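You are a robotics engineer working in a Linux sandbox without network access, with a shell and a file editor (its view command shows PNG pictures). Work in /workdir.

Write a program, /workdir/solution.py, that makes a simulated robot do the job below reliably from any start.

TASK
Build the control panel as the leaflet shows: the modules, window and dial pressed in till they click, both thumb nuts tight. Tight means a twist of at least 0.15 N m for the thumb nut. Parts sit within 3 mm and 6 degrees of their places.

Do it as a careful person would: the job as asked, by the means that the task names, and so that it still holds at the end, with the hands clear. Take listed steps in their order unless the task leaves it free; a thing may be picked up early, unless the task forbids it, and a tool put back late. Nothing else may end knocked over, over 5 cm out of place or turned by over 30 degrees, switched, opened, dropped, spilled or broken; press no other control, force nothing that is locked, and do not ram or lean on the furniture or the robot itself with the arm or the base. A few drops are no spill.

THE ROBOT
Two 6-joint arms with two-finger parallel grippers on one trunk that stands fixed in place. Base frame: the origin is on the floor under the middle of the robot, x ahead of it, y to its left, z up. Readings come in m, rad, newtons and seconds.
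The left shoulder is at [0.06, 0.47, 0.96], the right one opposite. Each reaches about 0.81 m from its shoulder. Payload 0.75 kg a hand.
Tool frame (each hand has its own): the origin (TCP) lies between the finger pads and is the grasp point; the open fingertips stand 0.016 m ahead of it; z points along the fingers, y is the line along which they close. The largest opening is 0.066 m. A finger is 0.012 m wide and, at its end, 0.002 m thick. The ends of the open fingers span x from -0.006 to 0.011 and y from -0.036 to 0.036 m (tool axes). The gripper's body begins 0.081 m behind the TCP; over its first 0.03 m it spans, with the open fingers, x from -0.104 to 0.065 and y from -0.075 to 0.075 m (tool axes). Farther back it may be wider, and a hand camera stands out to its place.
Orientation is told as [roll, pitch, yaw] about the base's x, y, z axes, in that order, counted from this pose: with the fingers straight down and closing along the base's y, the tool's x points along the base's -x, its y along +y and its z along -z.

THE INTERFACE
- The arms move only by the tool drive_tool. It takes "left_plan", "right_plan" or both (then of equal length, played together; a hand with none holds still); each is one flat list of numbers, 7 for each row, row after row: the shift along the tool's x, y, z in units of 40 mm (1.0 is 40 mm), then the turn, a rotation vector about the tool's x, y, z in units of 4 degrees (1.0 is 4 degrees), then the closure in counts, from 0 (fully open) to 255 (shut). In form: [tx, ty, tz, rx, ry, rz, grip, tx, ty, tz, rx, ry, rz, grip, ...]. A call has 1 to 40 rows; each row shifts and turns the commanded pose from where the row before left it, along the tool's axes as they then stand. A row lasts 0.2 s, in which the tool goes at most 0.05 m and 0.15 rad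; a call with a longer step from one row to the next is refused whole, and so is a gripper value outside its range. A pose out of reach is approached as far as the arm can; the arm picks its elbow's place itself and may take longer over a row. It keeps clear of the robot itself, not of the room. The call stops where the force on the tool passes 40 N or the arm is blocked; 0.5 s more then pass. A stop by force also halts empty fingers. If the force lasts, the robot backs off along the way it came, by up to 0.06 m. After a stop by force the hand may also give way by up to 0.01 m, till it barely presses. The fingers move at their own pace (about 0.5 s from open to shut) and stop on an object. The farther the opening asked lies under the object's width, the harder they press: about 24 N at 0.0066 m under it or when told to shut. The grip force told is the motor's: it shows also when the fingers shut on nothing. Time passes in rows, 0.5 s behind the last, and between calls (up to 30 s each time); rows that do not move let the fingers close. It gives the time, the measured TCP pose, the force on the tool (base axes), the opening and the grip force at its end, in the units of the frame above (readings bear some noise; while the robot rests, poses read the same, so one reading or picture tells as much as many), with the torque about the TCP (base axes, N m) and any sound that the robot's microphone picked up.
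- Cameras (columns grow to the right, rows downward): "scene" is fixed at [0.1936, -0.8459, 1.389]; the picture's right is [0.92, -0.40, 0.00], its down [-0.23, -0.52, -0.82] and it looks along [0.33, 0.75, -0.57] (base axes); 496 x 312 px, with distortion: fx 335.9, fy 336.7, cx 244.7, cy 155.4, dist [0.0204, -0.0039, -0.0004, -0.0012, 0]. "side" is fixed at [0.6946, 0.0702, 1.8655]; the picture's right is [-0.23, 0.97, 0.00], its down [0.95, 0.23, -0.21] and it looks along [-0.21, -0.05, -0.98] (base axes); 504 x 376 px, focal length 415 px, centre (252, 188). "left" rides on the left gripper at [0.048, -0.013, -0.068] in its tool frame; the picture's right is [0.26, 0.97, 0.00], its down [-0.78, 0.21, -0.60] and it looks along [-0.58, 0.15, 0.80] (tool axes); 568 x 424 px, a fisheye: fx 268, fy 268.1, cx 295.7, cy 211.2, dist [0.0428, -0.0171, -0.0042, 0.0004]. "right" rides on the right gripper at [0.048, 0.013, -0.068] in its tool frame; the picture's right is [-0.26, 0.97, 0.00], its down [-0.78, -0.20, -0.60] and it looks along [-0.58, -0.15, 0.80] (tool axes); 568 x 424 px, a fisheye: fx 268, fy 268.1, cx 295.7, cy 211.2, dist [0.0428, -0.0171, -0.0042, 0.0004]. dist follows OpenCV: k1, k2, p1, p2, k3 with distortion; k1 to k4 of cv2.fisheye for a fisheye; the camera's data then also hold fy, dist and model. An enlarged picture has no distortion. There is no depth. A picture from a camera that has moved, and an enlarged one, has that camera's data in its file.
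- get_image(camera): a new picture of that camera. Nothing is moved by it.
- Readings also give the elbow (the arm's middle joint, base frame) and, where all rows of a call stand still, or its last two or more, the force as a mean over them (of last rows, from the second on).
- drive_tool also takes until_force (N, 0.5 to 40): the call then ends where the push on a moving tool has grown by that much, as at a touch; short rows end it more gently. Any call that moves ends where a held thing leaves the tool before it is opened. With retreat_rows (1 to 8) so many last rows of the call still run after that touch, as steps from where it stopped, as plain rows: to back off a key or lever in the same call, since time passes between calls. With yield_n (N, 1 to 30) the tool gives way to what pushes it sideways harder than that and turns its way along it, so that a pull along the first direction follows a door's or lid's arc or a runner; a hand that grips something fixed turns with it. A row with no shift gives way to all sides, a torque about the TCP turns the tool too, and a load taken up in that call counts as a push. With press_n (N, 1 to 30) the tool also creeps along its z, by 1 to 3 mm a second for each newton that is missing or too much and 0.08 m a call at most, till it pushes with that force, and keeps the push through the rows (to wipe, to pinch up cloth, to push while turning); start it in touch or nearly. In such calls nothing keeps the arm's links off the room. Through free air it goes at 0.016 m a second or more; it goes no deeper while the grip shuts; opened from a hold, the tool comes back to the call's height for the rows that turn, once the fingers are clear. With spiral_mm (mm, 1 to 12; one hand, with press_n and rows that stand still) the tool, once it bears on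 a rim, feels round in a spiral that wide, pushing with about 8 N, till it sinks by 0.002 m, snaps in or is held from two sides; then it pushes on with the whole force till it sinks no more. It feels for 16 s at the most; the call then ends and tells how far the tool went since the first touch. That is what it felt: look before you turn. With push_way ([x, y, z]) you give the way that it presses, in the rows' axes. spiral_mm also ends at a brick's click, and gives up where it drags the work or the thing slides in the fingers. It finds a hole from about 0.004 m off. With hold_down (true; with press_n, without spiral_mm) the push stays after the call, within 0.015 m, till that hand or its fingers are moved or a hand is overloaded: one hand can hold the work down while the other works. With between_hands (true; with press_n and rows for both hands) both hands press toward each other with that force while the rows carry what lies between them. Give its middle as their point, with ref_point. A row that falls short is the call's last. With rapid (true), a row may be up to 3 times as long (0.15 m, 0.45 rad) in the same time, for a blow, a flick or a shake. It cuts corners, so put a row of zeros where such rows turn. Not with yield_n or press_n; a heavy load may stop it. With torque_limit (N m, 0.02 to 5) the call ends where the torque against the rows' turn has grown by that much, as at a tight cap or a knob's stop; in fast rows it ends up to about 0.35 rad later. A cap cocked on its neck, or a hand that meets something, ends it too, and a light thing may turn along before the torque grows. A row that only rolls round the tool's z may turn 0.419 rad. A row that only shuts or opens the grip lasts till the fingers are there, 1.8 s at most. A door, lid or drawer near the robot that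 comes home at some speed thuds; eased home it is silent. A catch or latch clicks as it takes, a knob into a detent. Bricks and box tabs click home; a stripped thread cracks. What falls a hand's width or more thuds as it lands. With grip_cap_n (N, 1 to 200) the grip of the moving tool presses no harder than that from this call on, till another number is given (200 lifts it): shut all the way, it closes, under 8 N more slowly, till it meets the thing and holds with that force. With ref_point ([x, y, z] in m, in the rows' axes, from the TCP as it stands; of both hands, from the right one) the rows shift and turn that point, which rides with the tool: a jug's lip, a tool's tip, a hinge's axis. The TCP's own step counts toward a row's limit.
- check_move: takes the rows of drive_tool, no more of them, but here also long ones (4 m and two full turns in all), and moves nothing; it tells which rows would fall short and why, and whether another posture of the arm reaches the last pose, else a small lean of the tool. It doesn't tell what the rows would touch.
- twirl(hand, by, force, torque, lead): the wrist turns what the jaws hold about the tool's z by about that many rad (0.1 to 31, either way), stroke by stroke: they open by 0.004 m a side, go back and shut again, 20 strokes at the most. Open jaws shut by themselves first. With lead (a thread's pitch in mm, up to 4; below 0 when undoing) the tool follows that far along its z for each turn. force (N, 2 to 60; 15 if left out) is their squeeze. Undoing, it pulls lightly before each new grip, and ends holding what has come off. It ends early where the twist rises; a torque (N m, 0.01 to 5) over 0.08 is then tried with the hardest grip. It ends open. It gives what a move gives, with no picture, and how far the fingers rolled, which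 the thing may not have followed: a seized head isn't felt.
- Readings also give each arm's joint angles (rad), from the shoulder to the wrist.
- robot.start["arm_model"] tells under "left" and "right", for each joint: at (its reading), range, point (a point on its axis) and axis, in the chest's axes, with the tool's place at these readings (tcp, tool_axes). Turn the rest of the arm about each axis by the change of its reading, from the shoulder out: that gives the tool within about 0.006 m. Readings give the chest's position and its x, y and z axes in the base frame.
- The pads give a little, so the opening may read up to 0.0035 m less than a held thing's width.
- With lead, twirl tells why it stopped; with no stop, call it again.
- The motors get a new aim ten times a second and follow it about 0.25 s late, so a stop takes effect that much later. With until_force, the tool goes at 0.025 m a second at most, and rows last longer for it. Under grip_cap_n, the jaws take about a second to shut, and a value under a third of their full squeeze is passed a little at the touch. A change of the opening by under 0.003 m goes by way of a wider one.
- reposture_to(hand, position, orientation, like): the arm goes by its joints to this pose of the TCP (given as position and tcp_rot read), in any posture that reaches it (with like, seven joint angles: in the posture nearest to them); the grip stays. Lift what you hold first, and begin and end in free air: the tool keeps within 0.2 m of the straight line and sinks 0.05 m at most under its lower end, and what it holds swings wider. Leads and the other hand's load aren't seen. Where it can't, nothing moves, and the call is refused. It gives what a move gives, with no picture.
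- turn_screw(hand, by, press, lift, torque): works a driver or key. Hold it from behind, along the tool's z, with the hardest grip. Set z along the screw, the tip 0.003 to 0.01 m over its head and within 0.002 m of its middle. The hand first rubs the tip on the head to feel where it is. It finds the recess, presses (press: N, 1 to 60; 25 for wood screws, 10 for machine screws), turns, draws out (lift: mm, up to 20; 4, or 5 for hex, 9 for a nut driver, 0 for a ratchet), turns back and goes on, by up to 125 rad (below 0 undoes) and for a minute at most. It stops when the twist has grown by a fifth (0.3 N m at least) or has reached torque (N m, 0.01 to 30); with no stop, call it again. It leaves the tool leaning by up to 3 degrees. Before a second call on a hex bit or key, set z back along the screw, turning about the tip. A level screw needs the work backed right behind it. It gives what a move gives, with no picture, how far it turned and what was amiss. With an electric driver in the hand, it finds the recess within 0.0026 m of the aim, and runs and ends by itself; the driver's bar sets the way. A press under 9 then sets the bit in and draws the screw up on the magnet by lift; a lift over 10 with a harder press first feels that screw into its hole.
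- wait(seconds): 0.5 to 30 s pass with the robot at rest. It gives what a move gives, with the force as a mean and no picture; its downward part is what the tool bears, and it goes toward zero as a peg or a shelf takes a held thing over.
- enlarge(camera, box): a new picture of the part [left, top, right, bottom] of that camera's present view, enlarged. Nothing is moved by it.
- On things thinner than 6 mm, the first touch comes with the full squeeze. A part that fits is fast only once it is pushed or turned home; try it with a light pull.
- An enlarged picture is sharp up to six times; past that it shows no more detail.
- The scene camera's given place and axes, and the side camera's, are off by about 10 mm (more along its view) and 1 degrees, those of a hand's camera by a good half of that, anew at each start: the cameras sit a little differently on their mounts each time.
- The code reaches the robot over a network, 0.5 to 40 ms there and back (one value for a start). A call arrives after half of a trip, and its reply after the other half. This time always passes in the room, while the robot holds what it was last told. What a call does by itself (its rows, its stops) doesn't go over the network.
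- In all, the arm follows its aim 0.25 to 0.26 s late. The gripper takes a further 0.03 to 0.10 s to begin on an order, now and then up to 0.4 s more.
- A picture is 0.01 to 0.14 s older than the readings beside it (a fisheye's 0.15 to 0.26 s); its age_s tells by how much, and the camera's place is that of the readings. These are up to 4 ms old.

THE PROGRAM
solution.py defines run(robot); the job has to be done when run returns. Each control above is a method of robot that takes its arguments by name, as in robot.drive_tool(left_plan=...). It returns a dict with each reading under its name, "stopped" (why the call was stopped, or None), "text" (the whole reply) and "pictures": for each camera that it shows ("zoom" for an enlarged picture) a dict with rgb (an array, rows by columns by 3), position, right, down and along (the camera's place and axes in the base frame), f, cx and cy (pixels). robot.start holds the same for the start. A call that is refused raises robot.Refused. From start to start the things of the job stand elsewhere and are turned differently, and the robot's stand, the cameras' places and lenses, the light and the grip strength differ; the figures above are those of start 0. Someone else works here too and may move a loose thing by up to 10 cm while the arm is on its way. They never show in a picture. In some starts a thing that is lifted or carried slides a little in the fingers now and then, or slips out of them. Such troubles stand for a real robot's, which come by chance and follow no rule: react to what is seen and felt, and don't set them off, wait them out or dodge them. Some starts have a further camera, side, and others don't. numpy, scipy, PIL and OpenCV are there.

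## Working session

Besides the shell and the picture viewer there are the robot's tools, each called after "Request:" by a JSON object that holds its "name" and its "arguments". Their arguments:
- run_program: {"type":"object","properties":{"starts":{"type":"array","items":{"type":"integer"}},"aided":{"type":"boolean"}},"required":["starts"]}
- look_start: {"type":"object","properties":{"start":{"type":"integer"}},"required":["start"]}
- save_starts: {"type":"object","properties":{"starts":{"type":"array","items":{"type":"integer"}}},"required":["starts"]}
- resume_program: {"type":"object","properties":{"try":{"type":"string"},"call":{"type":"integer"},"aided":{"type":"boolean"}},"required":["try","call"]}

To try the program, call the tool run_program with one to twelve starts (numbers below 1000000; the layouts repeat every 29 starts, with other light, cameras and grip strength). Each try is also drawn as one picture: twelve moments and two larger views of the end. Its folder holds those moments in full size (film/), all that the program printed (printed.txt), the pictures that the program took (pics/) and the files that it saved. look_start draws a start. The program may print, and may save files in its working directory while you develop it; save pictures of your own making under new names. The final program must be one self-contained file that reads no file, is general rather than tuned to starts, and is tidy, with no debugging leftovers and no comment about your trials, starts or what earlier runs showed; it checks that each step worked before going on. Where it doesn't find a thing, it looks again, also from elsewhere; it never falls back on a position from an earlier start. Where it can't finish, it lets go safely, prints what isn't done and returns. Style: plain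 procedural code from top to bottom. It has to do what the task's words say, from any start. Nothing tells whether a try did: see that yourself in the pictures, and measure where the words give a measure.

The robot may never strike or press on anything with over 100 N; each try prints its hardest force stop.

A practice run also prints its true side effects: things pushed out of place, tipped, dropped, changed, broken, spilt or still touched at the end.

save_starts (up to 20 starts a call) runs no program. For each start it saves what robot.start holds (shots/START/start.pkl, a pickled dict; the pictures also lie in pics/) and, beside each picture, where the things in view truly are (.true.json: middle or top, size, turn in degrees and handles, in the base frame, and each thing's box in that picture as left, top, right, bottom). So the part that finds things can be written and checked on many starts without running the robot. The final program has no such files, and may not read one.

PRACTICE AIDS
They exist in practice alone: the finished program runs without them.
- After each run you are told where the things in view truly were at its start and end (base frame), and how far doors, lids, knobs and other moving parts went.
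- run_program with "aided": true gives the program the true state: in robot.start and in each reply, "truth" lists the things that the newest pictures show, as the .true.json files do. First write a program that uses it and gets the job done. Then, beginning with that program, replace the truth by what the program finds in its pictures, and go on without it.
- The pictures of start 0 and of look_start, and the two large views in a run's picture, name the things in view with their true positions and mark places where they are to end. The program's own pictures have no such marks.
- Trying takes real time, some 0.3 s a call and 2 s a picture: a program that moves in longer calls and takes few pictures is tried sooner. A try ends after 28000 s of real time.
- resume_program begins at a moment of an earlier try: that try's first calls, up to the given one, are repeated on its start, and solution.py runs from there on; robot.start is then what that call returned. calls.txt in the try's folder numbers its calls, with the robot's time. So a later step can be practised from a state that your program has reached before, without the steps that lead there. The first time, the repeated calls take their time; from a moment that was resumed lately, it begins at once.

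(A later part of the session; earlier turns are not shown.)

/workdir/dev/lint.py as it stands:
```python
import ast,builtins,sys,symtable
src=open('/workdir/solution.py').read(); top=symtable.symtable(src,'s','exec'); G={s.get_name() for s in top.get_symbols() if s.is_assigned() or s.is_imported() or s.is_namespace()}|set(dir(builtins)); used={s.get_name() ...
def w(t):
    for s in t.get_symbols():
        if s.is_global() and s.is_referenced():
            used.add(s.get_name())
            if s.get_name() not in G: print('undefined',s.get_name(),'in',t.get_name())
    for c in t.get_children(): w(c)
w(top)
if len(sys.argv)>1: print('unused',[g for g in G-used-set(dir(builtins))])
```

```bash
cd /workdir; cat build.sh; sh build.sh; python3 -c "import solution; print('ok')"; wc solution.py; grep -n "e26\|forced" solution.py | head
```

```text
cd /workdir; cat src/*.py dev/log.py > solution.py; echo "ONLY=${1:-range(19)}" >> solution.py; python3 -c "import solution"; python3 dev/lint.py
ok
  2682  17303 135785 solution.py
```

```bash
cd /workdir; tail -5 solution.py; rm -rf src_050; cp -r src src_050; df -h /workdir | tail -1; free -m
```

```text
    for a in b['arms']: a['robot']=robot
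    b['things']=[dict(KINDS[t['name']],**t) for t in b['things']]; K=b['station']
    F=b['fixtures']=ground(K,MAP_SPOTS).astype(np.float32); stamp(F,STATION,K); stamp(F,LEAFLET,K@LEAFLET_STAND); robot.last={'time':0}
    return b
ONLY=range(19)
/dev/vda        252G   25G   57G  30% /
               total        used        free      shared  buff/cache   available
Mem:            3984         430        2721          13        1129        3554
Swap:              0           0           0
```

Request:
{"name": "run_program", "arguments": {"starts": [319,321,323,325,328,330,332,334,337,340,343,347]}}

```text
start 319: the program ran to its end; ended at 2242 s after 1695 calls; force stops 0; side effects: none; picture: runs/050_start319/film.png
truly, at the start (base frame, m): panel housing middle [0.563, -0.037, 0.771], turned -90.0 degrees; circuit board middle [0.428, -0.032, 0.767], turned -90.0 degrees; grey push button middle [0.626, 0.17, 0.764], turned -28.0 degrees; grey push button middle [0.544, 0.382, 0.764], turned 131.0 degrees; grey push button middle [0.455, 0.277, 0.764], turned 24.0 degrees; grey push button middle [0.357, -0.049, 0.764], turned 39.0 degrees; green push button middle [0.662, 0.247, 0.764], turned -108.0 degrees; red push button middle [0.516, 0.326, 0.764], turned -27.0 degrees; light ring middle [0.507, 0.437, 0.745], turned -107.0 degrees; fascia middle [0.529, -0.285, 0.764], turned 0.0 degrees; display module middle [0.373, 0.17, 0.758], turned -44.0 degrees; selector switch middle [0.516, 0.201, 0.767], turned -139.0 degrees; relay middle [0.59, 0.329, 0.757], turned -56.0 degrees; relay middle [0.645, 0.345, 0.757], turned 70.0 degrees; coding plug middle [0.554, 0.434, 0.749], turned -11.0 degrees; buzzer middle [0.41, 0.406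, 0.756], turned 9.0 degrees
truly, at the end (base frame, m): panel housing middle [0.52, -0.01, 0.771], turned -89.0 degrees; circuit board middle [0.52, -0.01, 0.766], turned -89.0 degrees; grey push button middle [0.495, -0.015, 0.774], turned -113.0 degrees; grey push button middle [0.496, -0.071, 0.774], turned -4.0 degrees; grey push button middle [0.495, -0.042, 0.774], turned -77.0 degrees; grey push button middle [0.495, 0.013, 0.774], turned -55.0 degrees; green push button middle [0.496, -0.105, 0.774], turned 170.0 degrees; red push button middle [0.544, -0.109, 0.774], turned -116.0 degrees; light ring middle [0.519, 0.075, 0.776], turned -108.0 degrees; fascia middle [0.521, -0.01, 0.775], turned -89.0 degrees; display module middle [0.54, -0.042, 0.768], turned -89.0 degrees; selector switch middle [0.519, 0.075, 0.777], turned -180.0 degrees; relay middle [0.545, 0.112, 0.767], turned -90.0 degrees; relay middle [0.491, 0.111, 0.767], turned 91.0 degrees; coding plug middle [0.494, -0.135, 0.767], turned -90.0 degrees; buzzer middle [0.49, 0.043, 0.766], turned 93.0 degrees
The control panel is built.

start 321: the program ran to its end; ended at 1847 s after 1415 calls; force stops 0; side effects: none; picture: runs/050_start321/film.png
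truly, at the start (base frame, m): panel housing middle [0.557, -0.035, 0.771], turned -90.0 degrees; circuit board middle [0.427, 0.0, 0.767], turned 83.0 degrees; grey push button middle [0.563, 0.401, 0.764], turned -154.0 degrees; grey push button middle [0.569, 0.255, 0.764], turned 50.0 degrees; grey push button middle [0.352, 0.352, 0.764], turned 137.0 degrees; grey push button middle [0.423, 0.394, 0.764], turned 166.0 degrees; green push button middle [0.338, -0.016, 0.764], turned -42.0 degrees; red push button middle [0.623, 0.293, 0.764], turned -62.0 degrees; light ring middle [0.4, 0.447, 0.745], turned -97.0 degrees; fascia middle [0.633, -0.39, 0.761], turned 49.0 degrees; display module middle [0.379, 0.212, 0.758], turned 30.0 degrees; selector switch middle [0.555, 0.158, 0.767], turned 48.0 degrees; relay middle [0.493, 0.24, 0.757], turned 93.0 degrees; relay middle [0.516, 0.358, 0.757], turned 36.0 degrees; coding plug middle [0.615, 0.182, 0.757], turned 11.0 degrees; buzzer middle [0.502, 0.18, 0.756], turned -104.0 degrees
truly, at the end (base frame, m): panel housing middle [0.522, -0.283, 0.771], turned -90.0 degrees; circuit board middle [0.522, -0.282, 0.766], turned -90.0 degrees; grey push button middle [0.497, -0.342, 0.774], turned 133.0 degrees; grey push button middle [0.497, -0.258, 0.774], turned -48.0 degrees; grey push button middle [0.497, -0.286, 0.774], turned 73.0 degrees; grey push button middle [0.497, -0.314, 0.774], turned 91.0 degrees; green push button middle [0.497, -0.376, 0.774], turned -118.0 degrees; red push button middle [0.544, -0.382, 0.774], turned -147.0 degrees; light ring middle [0.523, -0.198, 0.776], turned -151.0 degrees; fascia middle [0.523, -0.282, 0.775], turned -90.0 degrees; display module middle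 [0.542, -0.314, 0.768], turned -90.0 degrees; selector switch middle [0.523, -0.197, 0.777], turned 0.0 degrees; relay middle [0.55, -0.16, 0.767], turned 90.0 degrees; relay middle [0.496, -0.16, 0.767], turned -90.0 degrees; coding plug middle [0.493, -0.406, 0.767], turned -90.0 degrees; buzzer middle [0.493, -0.228, 0.766], turned 95.0 degrees
The control panel is built.

start 323: the program ran to its end; ended at 1765 s after 1353 calls; force stops 0; side effects: none; picture: runs/050_start323/film.png
truly, at the start (base frame, m): panel housing middle [0.572, -0.025, 0.771], turned -92.0 degrees; circuit board middle [0.437, -0.016, 0.767], turned -92.0 degrees; grey push button middle [0.366, -0.008, 0.764], turned 170.0 degrees; grey push button middle [0.369, 0.042, 0.764], turned 118.0 degrees; grey push button middle [0.661, 0.294, 0.764], turned 94.0 degrees; grey push button middle [0.459, 0.244, 0.764], turned -112.0 degrees; green push button middle [0.634, 0.177, 0.764], turned -139.0 degrees; red push button middle [0.378, 0.291, 0.764], turned -97.0 degrees; light ring middle [0.451, 0.416, 0.754], turned 132.0 degrees; fascia middle [0.666, -0.37, 0.76], turned 167.0 degrees; display module middle [0.414, 0.215, 0.758], turned -92.0 degrees; selector switch middle [0.381, 0.37, 0.767], turned -102.0 degrees; relay middle [0.611, 0.322, 0.757], turned 55.0 degrees; relay middle [0.662, 0.263, 0.757], turned 167.0 degrees; coding plug middle [0.566, 0.369, 0.757], turned 104.0 degrees; buzzer middle [0.502, 0.417, 0.756], turned 74.0 degrees
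truly, at the end (base frame, m): panel housing middle [0.552, -0.212, 0.771], turned -86.0 degrees; circuit board middle [0.552, -0.211, 0.766], turned -86.0 degrees; grey push button middle [0.525, -0.189, 0.774], turned 122.0 degrees; grey push button middle [0.527, -0.217, 0.774], turned 27.0 degrees; grey push button middle [0.532, -0.273, 0.774], turned -38.0 degrees; grey push button middle [0.53, -0.245, 0.774], turned -147.0 degrees; green push button middle [0.534, -0.307, 0.774], turned -115.0 degrees; red push button middle [0.581, -0.31, 0.774], turned -136.0 degrees; light ring middle [0.546, -0.126, 0.776], turned -145.0 degrees; fascia middle [0.552, -0.212, 0.775], turned -86.0 degrees; display module middle [0.574, -0.242, 0.768], turned -86.0 degrees; selector switch middle [0.546, -0.127, 0.777], turned 4.0 degrees; relay middle [0.516, -0.092, 0.767], turned 94.0 degrees; relay middle [0.57, -0.088, 0.767], turned -86.0 degrees; coding plug middle [0.533, -0.337, 0.767], turned 95.0 degrees; buzzer middle [0.519, -0.16, 0.766], turned 177.0 degrees
The control panel is built.

start 325: the program ran to its end; ended at 1439 s after 1144 calls; force stops 0; side effects: none; picture: runs/050_start325/film.png
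truly, at the start (base frame, m): panel housing middle [0.498, -0.048, 0.771], turned -91.0 degrees; circuit board middle [0.363, -0.04, 0.767], turned -91.0 degrees; grey push button middle [0.394, 0.168, 0.764], turned 55.0 degrees; grey push button middle [0.293, 0.217, 0.764], turned -4.0 degrees; grey push button middle [0.358, 0.24, 0.764], turned 148.0 degrees; grey push button middle [0.518, 0.255, 0.764], turned -64.0 degrees; green push button middle [0.499, 0.166, 0.764], turned 119.0 degrees; red push button middle [0.367, 0.271, 0.764], turned -85.0 degrees; light ring middle [0.562, 0.311, 0.754], turned 27.0 degrees; fascia middle [0.421, -0.313, 0.76], turned -1.0 degrees; display module middle [0.364, 0.316, 0.758], turned 6.0 degrees; selector switch middle [0.476, 0.373, 0.767], turned 96.0 degrees; relay middle [0.404, 0.398, 0.757], turned -32.0 degrees; relay middle [0.598, 0.123, 0.757], turned -172.0 degrees; coding plug middle [0.294, 0.361, 0.757], turned -22.0 degrees; buzzer middle [0.369, 0.382, 0.756], turned -101.0 degrees
truly, at the end (base frame, m): panel housing middle [0.497, -0.047, 0.771], turned -89.0 degrees; circuit board middle [0.497, -0.047, 0.766], turned -88.0 degrees; grey push button middle [0.471, -0.024, 0.774], turned 0.0 degrees; grey push button middle [0.473, -0.108, 0.774], turned 42.0 degrees; grey push button middle [0.473, -0.08, 0.774], turned 86.0 degrees; grey push button middle [0.472, -0.052, 0.774], turned 17.0 degrees; green push button middle [0.474, -0.142, 0.774], turned 79.0 degrees; red push button middle [0.522, -0.147, 0.774], turned -119.0 degrees; light ring middle [0.494, 0.038, 0.776], turned 35.0 degrees; fascia middle [0.497, -0.047, 0.775], turned -88.0 degrees; display module middle [0.518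, -0.078, 0.768], turned -88.0 degrees; selector switch middle [0.494, 0.038, 0.777], turned 1.0 degrees; relay middle [0.466, 0.074, 0.767], turned -88.0 degrees; relay middle [0.52, 0.076, 0.767], turned -88.0 degrees; coding plug middle [0.472, -0.172, 0.767], turned -88.0 degrees; buzzer middle [0.466, 0.006, 0.766], turned -37.0 degrees
The control panel is built.

start 328: the program ran to its end; ended at 1515 s after 1171 calls; force stops 0; side effects: none; picture: runs/050_start328/film.png
truly, at the start (base frame, m): panel housing middle [0.507, -0.035, 0.771], turned -90.0 degrees; circuit board middle [0.364, -0.091, 0.767], turned 83.0 degrees; grey push button middle [0.592, -0.051, 0.764], turned -96.0 degrees; grey push button middle [0.599, 0.313, 0.764], turned 13.0 degrees; grey push button middle [0.369, 0.317, 0.764], turned 82.0 degrees; grey push button middle [0.292, 0.377, 0.764], turned -69.0 degrees; green push button middle [0.312, 0.241, 0.764], turned 69.0 degrees; red push button middle [0.59, 0.054, 0.764], turned -20.0 degrees; light ring middle [0.432, 0.286, 0.754], turned 118.0 degrees; fascia middle [0.614, -0.324, 0.76], turned -169.0 degrees; display module middle [0.373, 0.191, 0.758], turned -74.0 degrees; selector switch middle [0.515, 0.437, 0.762], turned 60.0 degrees; relay middle [0.585, 0.214, 0.757], turned 51.0 degrees; relay middle [0.31, 0.286, 0.757], turned -88.0 degrees; coding plug middle [0.567, 0.257, 0.757], turned 52.0 degrees; buzzer middle [0.598, 0.256, 0.756], turned -93.0 degrees
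truly, at the end (base frame, m): panel housing middle [0.502, -0.04, 0.771], turned -87.0 degrees; circuit board middle [0.503, -0.04, 0.766], turned -87.0 degrees; grey push button middle [0.476, -0.017, 0.774], turned -129.0 degrees; grey push button middle [0.478, -0.046, 0.774], turned -59.0 degrees; grey push button middle [0.479, -0.073, 0.774], turned 18.0 degrees; grey push button middle [0.481, -0.101, 0.774], turned -150.0 degrees; green push button middle [0.483, -0.135, 0.774], turned 29.0 degrees; red push button middle [0.53, -0.138, 0.774], turned -41.0 degrees; light ring middle [0.498, 0.045, 0.776], turned 176.0 degrees; fascia middle [0.503, -0.04, 0.775], turned -87.0 degrees; display module middle [0.524, -0.071, 0.768], turned -87.0 degrees; selector switch middle [0.498, 0.045, 0.777], turned 3.0 degrees; relay middle [0.523, 0.083, 0.767], turned 92.0 degrees; relay middle [0.469, 0.08, 0.767], turned -87.0 degrees; coding plug middle [0.481, -0.165, 0.767], turned -87.0 degrees; buzzer middle [0.471, 0.012, 0.766], turned -38.0 degrees
The control panel is built.

start 330: the program ran to its end; ended at 1592 s after 1229 calls; force stops 0; side effects: none; picture: runs/050_start330/film.png
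truly, at the start (base frame, m): panel housing middle [0.536, -0.01, 0.771], turned -93.0 degrees; circuit board middle [0.401, 0.002, 0.767], turned -93.0 degrees; grey push button middle [0.639, 0.19, 0.764], turned -85.0 degrees; grey push button middle [0.631, 0.305, 0.764], turned 93.0 degrees; grey push button middle [0.473, 0.425, 0.764], turned -47.0 degrees; grey push button middle [0.63, 0.068, 0.764], turned 100.0 degrees; green push button middle [0.546, 0.165, 0.764], turned -30.0 degrees; red push button middle [0.34, 0.282, 0.764], turned 142.0 degrees; light ring middle [0.656, 0.355, 0.754], turned -49.0 degrees; fascia middle [0.489, -0.256, 0.764], turned -3.0 degrees; display module middle [0.554, 0.449, 0.756], turned -48.0 degrees; selector switch middle [0.417, 0.306, 0.767], turned 2.0 degrees; relay middle [0.585, 0.371, 0.757], turned -14.0 degrees; relay middle [0.33, 0.114, 0.757], turned 67.0 degrees; coding plug middle [0.515, 0.325, 0.757], turned 126.0 degrees; buzzer middle [0.386, 0.429, 0.756], turned 136.0 degrees
truly, at the end (base frame, m): panel housing middle [0.5, -0.021, 0.771], turned -93.0 degrees; circuit board middle [0.5, -0.021, 0.766], turned -94.0 degrees; grey push button middle [0.475, -0.023, 0.774], turned -102.0 degrees; grey push button middle [0.473, -0.051, 0.774], turned -1.0 degrees; grey push button middle [0.472, -0.079, 0.774], turned -147.0 degrees; grey push button middle [0.477, 0.005, 0.774], turned 28.0 degrees; green push button middle [0.47, -0.113, 0.774], turned -94.0 degrees; red push button middle [0.516, -0.122, 0.774], turned 89.0 degrees; light ring middle [0.506, 0.064, 0.776], turned -92.0 degrees; fascia middle [0.501, -0.021, 0.775], turned -93.0 degrees; display module middle [0.518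, -0.054, 0.768], turned -93.0 degrees; selector switch middle [0.506, 0.064, 0.777], turned 86.0 degrees; relay middle [0.481, 0.102, 0.767], turned -94.0 degrees; relay middle [0.535, 0.099, 0.767], turned 86.0 degrees; coding plug middle [0.465, -0.143, 0.767], turned 87.0 degrees; buzzer middle [0.475, 0.035, 0.766], turned 175.0 degrees
The control panel is built.

start 332: the program ran to its end; ended at 1673 s after 1271 calls; force stops 0; side effects: none; picture: runs/050_start332/film.png
truly, at the start (base frame, m): panel housing middle [0.507, -0.106, 0.771], turned -89.0 degrees; circuit board middle [0.372, -0.102, 0.767], turned -89.0 degrees; grey push button middle [0.405, 0.162, 0.764], turned 79.0 degrees; grey push button middle [0.33, 0.315, 0.764], turned 174.0 degrees; grey push button middle [0.462, 0.387, 0.755], turned 25.0 degrees; grey push button middle [0.325, 0.283, 0.764], turned 75.0 degrees; green push button middle [0.291, 0.115, 0.764], turned 76.0 degrees; red push button middle [0.586, 0.028, 0.764], turned -105.0 degrees; light ring middle [0.531, 0.26, 0.754], turned -22.0 degrees; fascia middle [0.475, -0.354, 0.764], turned 1.0 degrees; display module middle [0.423, 0.319, 0.758], turned 7.0 degrees; selector switch middle [0.409, 0.216, 0.767], turned -135.0 degrees; relay middle [0.593, 0.172, 0.757], turned -48.0 degrees; relay middle [0.309, 0.167, 0.757], turned -119.0 degrees; coding plug middle [0.582, 0.305, 0.757], turned -64.0 degrees; buzzer middle [0.592, 0.122, 0.756], turned 48.0 degrees
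truly, at the end (base frame, m): panel housing middle [0.472, -0.067, 0.771], turned -82.0 degrees; circuit board middle [0.472, -0.067, 0.766], turned -82.0 degrees; grey push button middle [0.444, -0.047, 0.774], turned 169.0 degrees; grey push button middle [0.452, -0.102, 0.774], turned 120.0 degrees; grey push button middle [0.456, -0.13, 0.774], turned -41.0 degrees; grey push button middle [0.448, -0.074, 0.774], turned 11.0 degrees; green push button middle [0.461, -0.164, 0.774], turned -19.0 degrees; red push button middle [0.508, -0.163, 0.774], turned 134.0 degrees; light ring middle [0.461, 0.017, 0.776], turned 35.0 degrees; fascia middle [0.472, -0.067, 0.775], turned -82.0 degrees; display module middle [0.497, -0.096, 0.768], turned -82.0 degrees; selector switch middle [0.46, 0.017, 0.777], turned -172.0 degrees; relay middle [0.482, 0.058, 0.767], turned -83.0 degrees; relay middle [0.428, 0.05, 0.767], turned -82.0 degrees; coding plug middle [0.462, -0.194, 0.767], turned -81.0 degrees; buzzer middle [0.436, -0.018, 0.766], turned 38.0 degrees
The control panel is built.

start 334: the program ran to its end; ended at 2262 s after 1620 calls; force stops 0; side effects: none; picture: runs/050_start334/film.png
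truly, at the start (base frame, m): panel housing middle [0.507, -0.085, 0.771], turned -90.0 degrees; circuit board middle [0.372, -0.08, 0.767], turned -90.0 degrees; grey push button middle [0.604, -0.087, 0.764], turned -85.0 degrees; grey push button middle [0.441, 0.27, 0.764], turned 19.0 degrees; grey push button middle [0.382, 0.107, 0.764], turned 75.0 degrees; grey push button middle [0.58, 0.033, 0.764], turned -24.0 degrees; green push button middle [0.365, 0.308, 0.764], turned -100.0 degrees; red push button middle [0.585, 0.186, 0.764], turned 74.0 degrees; light ring middle [0.449, 0.339, 0.754], turned 64.0 degrees; fascia middle [0.472, -0.333, 0.764], turned 0.0 degrees; display module middle [0.338, 0.198, 0.758], turned -30.0 degrees; selector switch middle [0.521, 0.332, 0.767], turned -131.0 degrees; relay middle [0.504, 0.113, 0.757], turned 79.0 degrees; relay middle [0.321, 0.133, 0.757], turned -92.0 degrees; coding plug middle [0.393, 0.42, 0.748], turned 87.0 degrees; buzzer middle [0.295, 0.067, 0.756], turned 168.0 degrees
truly, at the end (base frame, m): panel housing middle [0.486, -0.056, 0.771], turned -85.0 degrees; circuit board middle [0.486, -0.056, 0.766], turned -85.0 degrees; grey push button middle [0.459, -0.035, 0.774], turned -110.0 degrees; grey push button middle [0.467, -0.118, 0.774], turned -36.0 degrees; grey push button middle [0.464, -0.09, 0.774], turned 40.0 degrees; grey push button middle [0.461, -0.062, 0.774], turned -38.0 degrees; green push button middle [0.47, -0.152, 0.774], turned -158.0 degrees; red push button middle [0.517, -0.153, 0.774], turned -25.0 degrees; light ring middle [0.478, 0.029, 0.776], turned -31.0 degrees; fascia middle [0.486, -0.055, 0.775], turned -84.0 degrees; display module middle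 [0.509, -0.086, 0.768], turned -85.0 degrees; selector switch middle [0.478, 0.029, 0.777], turned -85.0 degrees; relay middle [0.501, 0.068, 0.767], turned 96.0 degrees; relay middle [0.448, 0.063, 0.767], turned -85.0 degrees; coding plug middle [0.469, -0.182, 0.767], turned 96.0 degrees; buzzer middle [0.452, -0.005, 0.766], turned -23.0 degrees
The control panel is built.

start 337: the program ran to its end; ended at 1586 s after 1148 calls; force stops 0; side effects: none; picture: runs/050_start337/film.png
truly, at the start (base frame, m): panel housing middle [0.517, -0.022, 0.771], turned -88.0 degrees; circuit board middle [0.382, -0.021, 0.767], turned -88.0 degrees; grey push button middle [0.31, 0.277, 0.764], turned -44.0 degrees; grey push button middle [0.526, 0.395, 0.764], turned -93.0 degrees; grey push button middle [0.336, 0.415, 0.764], turned -151.0 degrees; grey push button middle [0.458, 0.157, 0.764], turned -78.0 degrees; green push button middle [0.344, 0.378, 0.764], turned -105.0 degrees; red push button middle [0.588, 0.087, 0.764], turned -12.0 degrees; light ring middle [0.588, 0.212, 0.754], turned 20.0 degrees; fascia middle [0.603, -0.411, 0.762], turned 94.0 degrees; display module middle [0.344, 0.221, 0.758], turned 33.0 degrees; selector switch middle [0.626, 0.271, 0.767], turned 151.0 degrees; relay middle [0.466, 0.255, 0.757], turned 113.0 degrees; relay middle [0.506, 0.214, 0.757], turned 153.0 degrees; coding plug middle [0.307, 0.009, 0.757], turned 124.0 degrees; buzzer middle [0.572, 0.292, 0.756], turned -57.0 degrees
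truly, at the end (base frame, m): panel housing middle [0.494, -0.041, 0.771], turned -83.0 degrees; circuit board middle [0.494, -0.041, 0.766], turned -83.0 degrees; grey push button middle [0.47, -0.048, 0.774], turned -95.0 degrees; grey push button middle [0.473, -0.076, 0.774], turned -174.0 degrees; grey push button middle [0.477, -0.104, 0.774], turned 150.0 degrees; grey push button middle [0.466, -0.02, 0.774], turned -126.0 degrees; green push button middle [0.481, -0.137, 0.774], turned -155.0 degrees; red push button middle [0.528, -0.138, 0.774], turned -87.0 degrees; light ring middle [0.483, 0.043, 0.776], turned 80.0 degrees; fascia middle [0.495, -0.041, 0.775], turned -83.0 degrees; display module middle [0.518, -0.07, 0.768], turned -83.0 degrees; selector switch middle [0.483, 0.044, 0.777], turned -173.0 degrees; relay middle [0.452, 0.077, 0.767], turned 97.0 degrees; relay middle [0.505, 0.084, 0.767], turned -83.0 degrees; coding plug middle [0.482, -0.167, 0.767], turned 98.0 degrees; buzzer middle [0.458, 0.009, 0.766], turned 60.0 degrees
Stopped: the thumb nut isn't found. Not done: thumb nut, dial, window.

start 340: the program ran to its end; ended at 1666 s after 1285 calls; force stops 0; side effects: none; picture: runs/050_start340/film.png
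truly, at the start (base frame, m): panel housing middle [0.514, -0.065, 0.771], turned -84.0 degrees; circuit board middle [0.324, -0.038, 0.767], turned 80.0 degrees; grey push button middle [0.51, 0.358, 0.764], turned -124.0 degrees; grey push button middle [0.575, 0.248, 0.764], turned 144.0 degrees; grey push button middle [0.359, 0.273, 0.764], turned -14.0 degrees; grey push button middle [0.478, 0.207, 0.764], turned 43.0 degrees; green push button middle [0.312, 0.327, 0.764], turned 110.0 degrees; red push button middle [0.336, 0.219, 0.764], turned -10.0 degrees; light ring middle [0.597, 0.298, 0.754], turned -180.0 degrees; fascia middle [0.445, -0.303, 0.764], turned 0.0 degrees; display module middle [0.306, 0.165, 0.758], turned 16.0 degrees; selector switch middle [0.322, 0.381, 0.767], turned -55.0 degrees; relay middle [0.377, 0.393, 0.757], turned -111.0 degrees; relay middle [0.452, 0.176, 0.757], turned -2.0 degrees; coding plug middle [0.417, 0.104, 0.757], turned 55.0 degrees; buzzer middle [0.457, 0.383, 0.756], turned -34.0 degrees
truly, at the end (base frame, m): panel housing middle [0.506, -0.036, 0.771], turned -84.0 degrees; circuit board middle [0.506, -0.036, 0.766], turned -84.0 degrees; grey push button middle [0.487, -0.098, 0.774], turned 179.0 degrees; grey push button middle [0.482, -0.042, 0.774], turned 92.0 degrees; grey push button middle [0.485, -0.07, 0.774], turned -20.0 degrees; grey push button middle [0.479, -0.014, 0.774], turned 20.0 degrees; green push button middle [0.491, -0.132, 0.774], turned 66.0 degrees; red push button middle [0.538, -0.133, 0.774], turned -56.0 degrees; light ring middle [0.498, 0.049, 0.776], turned 172.0 degrees; fascia middle [0.507, -0.036, 0.775], turned -84.0 degrees; display module middle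 [0.529, -0.066, 0.768], turned -84.0 degrees; selector switch middle [0.498, 0.049, 0.777], turned 96.0 degrees; relay middle [0.467, 0.083, 0.767], turned 95.0 degrees; relay middle [0.521, 0.088, 0.767], turned -84.0 degrees; coding plug middle [0.491, -0.162, 0.767], turned -83.0 degrees; buzzer middle [0.472, 0.015, 0.766], turned 39.0 degrees
The control panel is built.

start 343: the program ran to its end; ended at 1825 s after 1382 calls; force stops 0; side effects: none; picture: runs/050_start343/film.png
truly, at the start (base frame, m): panel housing middle [0.557, -0.035, 0.771], turned -90.0 degrees; circuit board middle [0.422, -0.03, 0.767], turned -90.0 degrees; grey push button middle [0.352, 0.256, 0.764], turned 125.0 degrees; grey push button middle [0.696, 0.233, 0.764], turned 46.0 degrees; grey push button middle [0.567, 0.41, 0.764], turned -133.0 degrees; grey push button middle [0.348, 0.003, 0.764], turned 109.0 degrees; green push button middle [0.642, 0.195, 0.764], turned 139.0 degrees; red push button middle [0.484, 0.472, 0.755], turned 51.0 degrees; light ring middle [0.635, 0.306, 0.754], turned -91.0 degrees; fascia middle [0.522, -0.283, 0.764], turned 0.0 degrees; display module middle [0.439, 0.217, 0.758], turned 77.0 degrees; selector switch middle [0.495, 0.234, 0.767], turned -10.0 degrees; relay middle [0.385, 0.354, 0.757], turned 55.0 degrees; relay middle [0.639, 0.06, 0.757], turned 31.0 degrees; coding plug middle [0.342, 0.066, 0.757], turned 127.0 degrees; buzzer middle [0.495, 0.414, 0.756], turned 37.0 degrees
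truly, at the end (base frame, m): panel housing middle [0.52, -0.013, 0.771], turned -90.0 degrees; circuit board middle [0.521, -0.012, 0.766], turned -90.0 degrees; grey push button middle [0.496, -0.044, 0.774], turned 129.0 degrees; grey push button middle [0.495, -0.016, 0.774], turned 80.0 degrees; grey push button middle [0.496, -0.072, 0.774], turned -133.0 degrees; grey push button middle [0.496, 0.012, 0.774], turned 107.0 degrees; green push button middle [0.496, -0.106, 0.774], turned 117.0 degrees; red push button middle [0.543, -0.112, 0.774], turned 21.0 degrees; light ring middle [0.52, 0.073, 0.776], turned -20.0 degrees; fascia middle [0.521, -0.012, 0.775], turned -90.0 degrees; display module middle [0.541, -0.044, 0.768], turned -90.0 degrees; selector switch middle [0.52, 0.073, 0.777], turned 1.0 degrees; relay middle [0.493, 0.11, 0.767], turned -90.0 degrees; relay middle [0.547, 0.11, 0.767], turned 90.0 degrees; coding plug middle [0.493, -0.136, 0.767], turned 90.0 degrees; display window middle [0.541, -0.044, 0.784], turned -90.0 degrees
The control panel is built.

start 347: the program ran to its end; ended at 1412 s after 1115 calls; force stops 0; side effects: none; picture: runs/050_start347/film.png
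truly, at the start (base frame, m): panel housing middle [0.564, 0.178, 0.771], turned -89.0 degrees; circuit board middle [0.429, 0.181, 0.767], turned -89.0 degrees; grey push button middle [0.636, 0.395, 0.764], turned 13.0 degrees; grey push button middle [0.636, 0.548, 0.764], turned -19.0 degrees; grey push button middle [0.627, 0.445, 0.764], turned -99.0 degrees; grey push button middle [0.622, 0.476, 0.764], turned 45.0 degrees; green push button middle [0.497, 0.406, 0.764], turned -126.0 degrees; red push button middle [0.64, 0.301, 0.764], turned 58.0 degrees; light ring middle [0.441, 0.373, 0.754], turned -57.0 degrees; fascia middle [0.533, -0.07, 0.764], turned 1.0 degrees; display module middle [0.405, 0.613, 0.758], turned 39.0 degrees; selector switch middle [0.565, 0.601, 0.767], turned 139.0 degrees; relay middle [0.525, 0.466, 0.757], turned -115.0 degrees; relay middle [0.645, 0.26, 0.757], turned -107.0 degrees; coding plug middle [0.38, 0.406, 0.757], turned -22.0 degrees; buzzer middle [0.521, 0.617, 0.756], turned -9.0 degrees
truly, at the end (base frame, m): panel housing middle [0.512, -0.027, 0.771], turned -96.0 degrees; circuit board middle [0.512, -0.027, 0.766], turned -96.0 degrees; grey push button middle [0.49, -0.001, 0.774], turned -89.0 degrees; grey push button middle [0.48, -0.084, 0.774], turned -153.0 degrees; grey push button middle [0.487, -0.028, 0.774], turned 140.0 degrees; grey push button middle [0.484, -0.056, 0.774], turned -62.0 degrees; green push button middle [0.477, -0.118, 0.774], turned 145.0 degrees; red push button middle [0.523, -0.129, 0.774], turned -34.0 degrees; light ring middle [0.521, 0.057, 0.776], turned -121.0 degrees; fascia middle [0.512, -0.028, 0.775], turned -96.0 degrees; display module middle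 [0.528, -0.061, 0.768], turned -96.0 degrees; selector switch middle [0.521, 0.058, 0.777], turned 84.0 degrees; relay middle [0.498, 0.098, 0.767], turned -96.0 degrees; relay middle [0.552, 0.092, 0.767], turned -97.0 degrees; coding plug middle [0.471, -0.147, 0.767], turned 83.0 degrees; buzzer middle [0.489, 0.03, 0.766], turned -100.0 degrees
The control panel is built.
```

```bash
cd /workdir; grep -n "TROUBLE\|STEP\|step" runs/050_start337/notes.txt | tail -20 | cut -c1-200; wc -l runs/050_start337/notes.txt; cat n.sh
```

```text
333:479 STEP 10 grey button 1 call 479 t=648 cpu=86
360:515 STEP 10 grey button 2 call 515 t=694 cpu=87
365:519 STEP 11 green button 0 call 519 t=697 cpu=88
376:539 STEP 11 green button 1 call 539 t=723 cpu=89
398:569 STEP 11 green button 2 call 569 t=759 cpu=90
403:573 STEP 12 red button 0 call 573 t=761 cpu=91
414:593 STEP 12 red button 1 call 593 t=789 cpu=92
434:620 STEP 12 red button 2 call 620 t=822 cpu=93
439:624 STEP 13 light ring 0 call 624 t=825 cpu=94
461:653 STEP 13 light ring 1 call 653 t=862 cpu=95
480:675 STEP 14 fascia 0 call 675 t=883 cpu=96
490:695 STEP 14 fascia 1 call 695 t=912 cpu=98
515:729 STEP 14 fascia 2 call 729 t=965 cpu=100
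519:732 STEP 15 thumb nut 0 call 732 t=969 cpu=101
537:771 STEP 15 thumb nut 1 call 771 t=1028 cpu=103
557:799 STEP 15 thumb nut 2 call 799 t=1063 cpu=104
665:951 STEP 16 thumb nut 0 call 951 t=1242 cpu=107
669:958 TROUBLE the thumb nut isn't where it was
670:959 STEP 16 thumb nut 1 call 959 t=1255 cpu=107
690:    fit_part(bench, steps)
701 runs/050_start337/notes.txt
#!/bin/sh
# n.sh RUN START FROM TO [grep-pattern]
f=$(printf "/workdir/runs/%03d_start%d/notes.txt" $1 $2)
awk -v a=$3 -v b=$4 '$1>=a && $1<=b' $f | grep -E "${5:-.}" | sed 's/  */ /g; s/\[ /[/g; s/ \]/]/g; s/\. / /g; s/\.\]/]/g' | cut -c1-${W:-170}
```

```bash
cd /workdir; for s in 319 321 323 325 328 330 332 334 340 343 347; do echo "== $s"; grep "TROUBLE" runs/050_start$s/notes.txt | cut -c1-140; done
```

```text
== 319
== 321
== 323
1198 TROUBLE the dial isn't where it was
== 325
== 328
== 330
== 332
== 334
619 TROUBLE something is in the way
1175 TROUBLE the thumb nut isn't where it was
== 340
== 343
== 347
```

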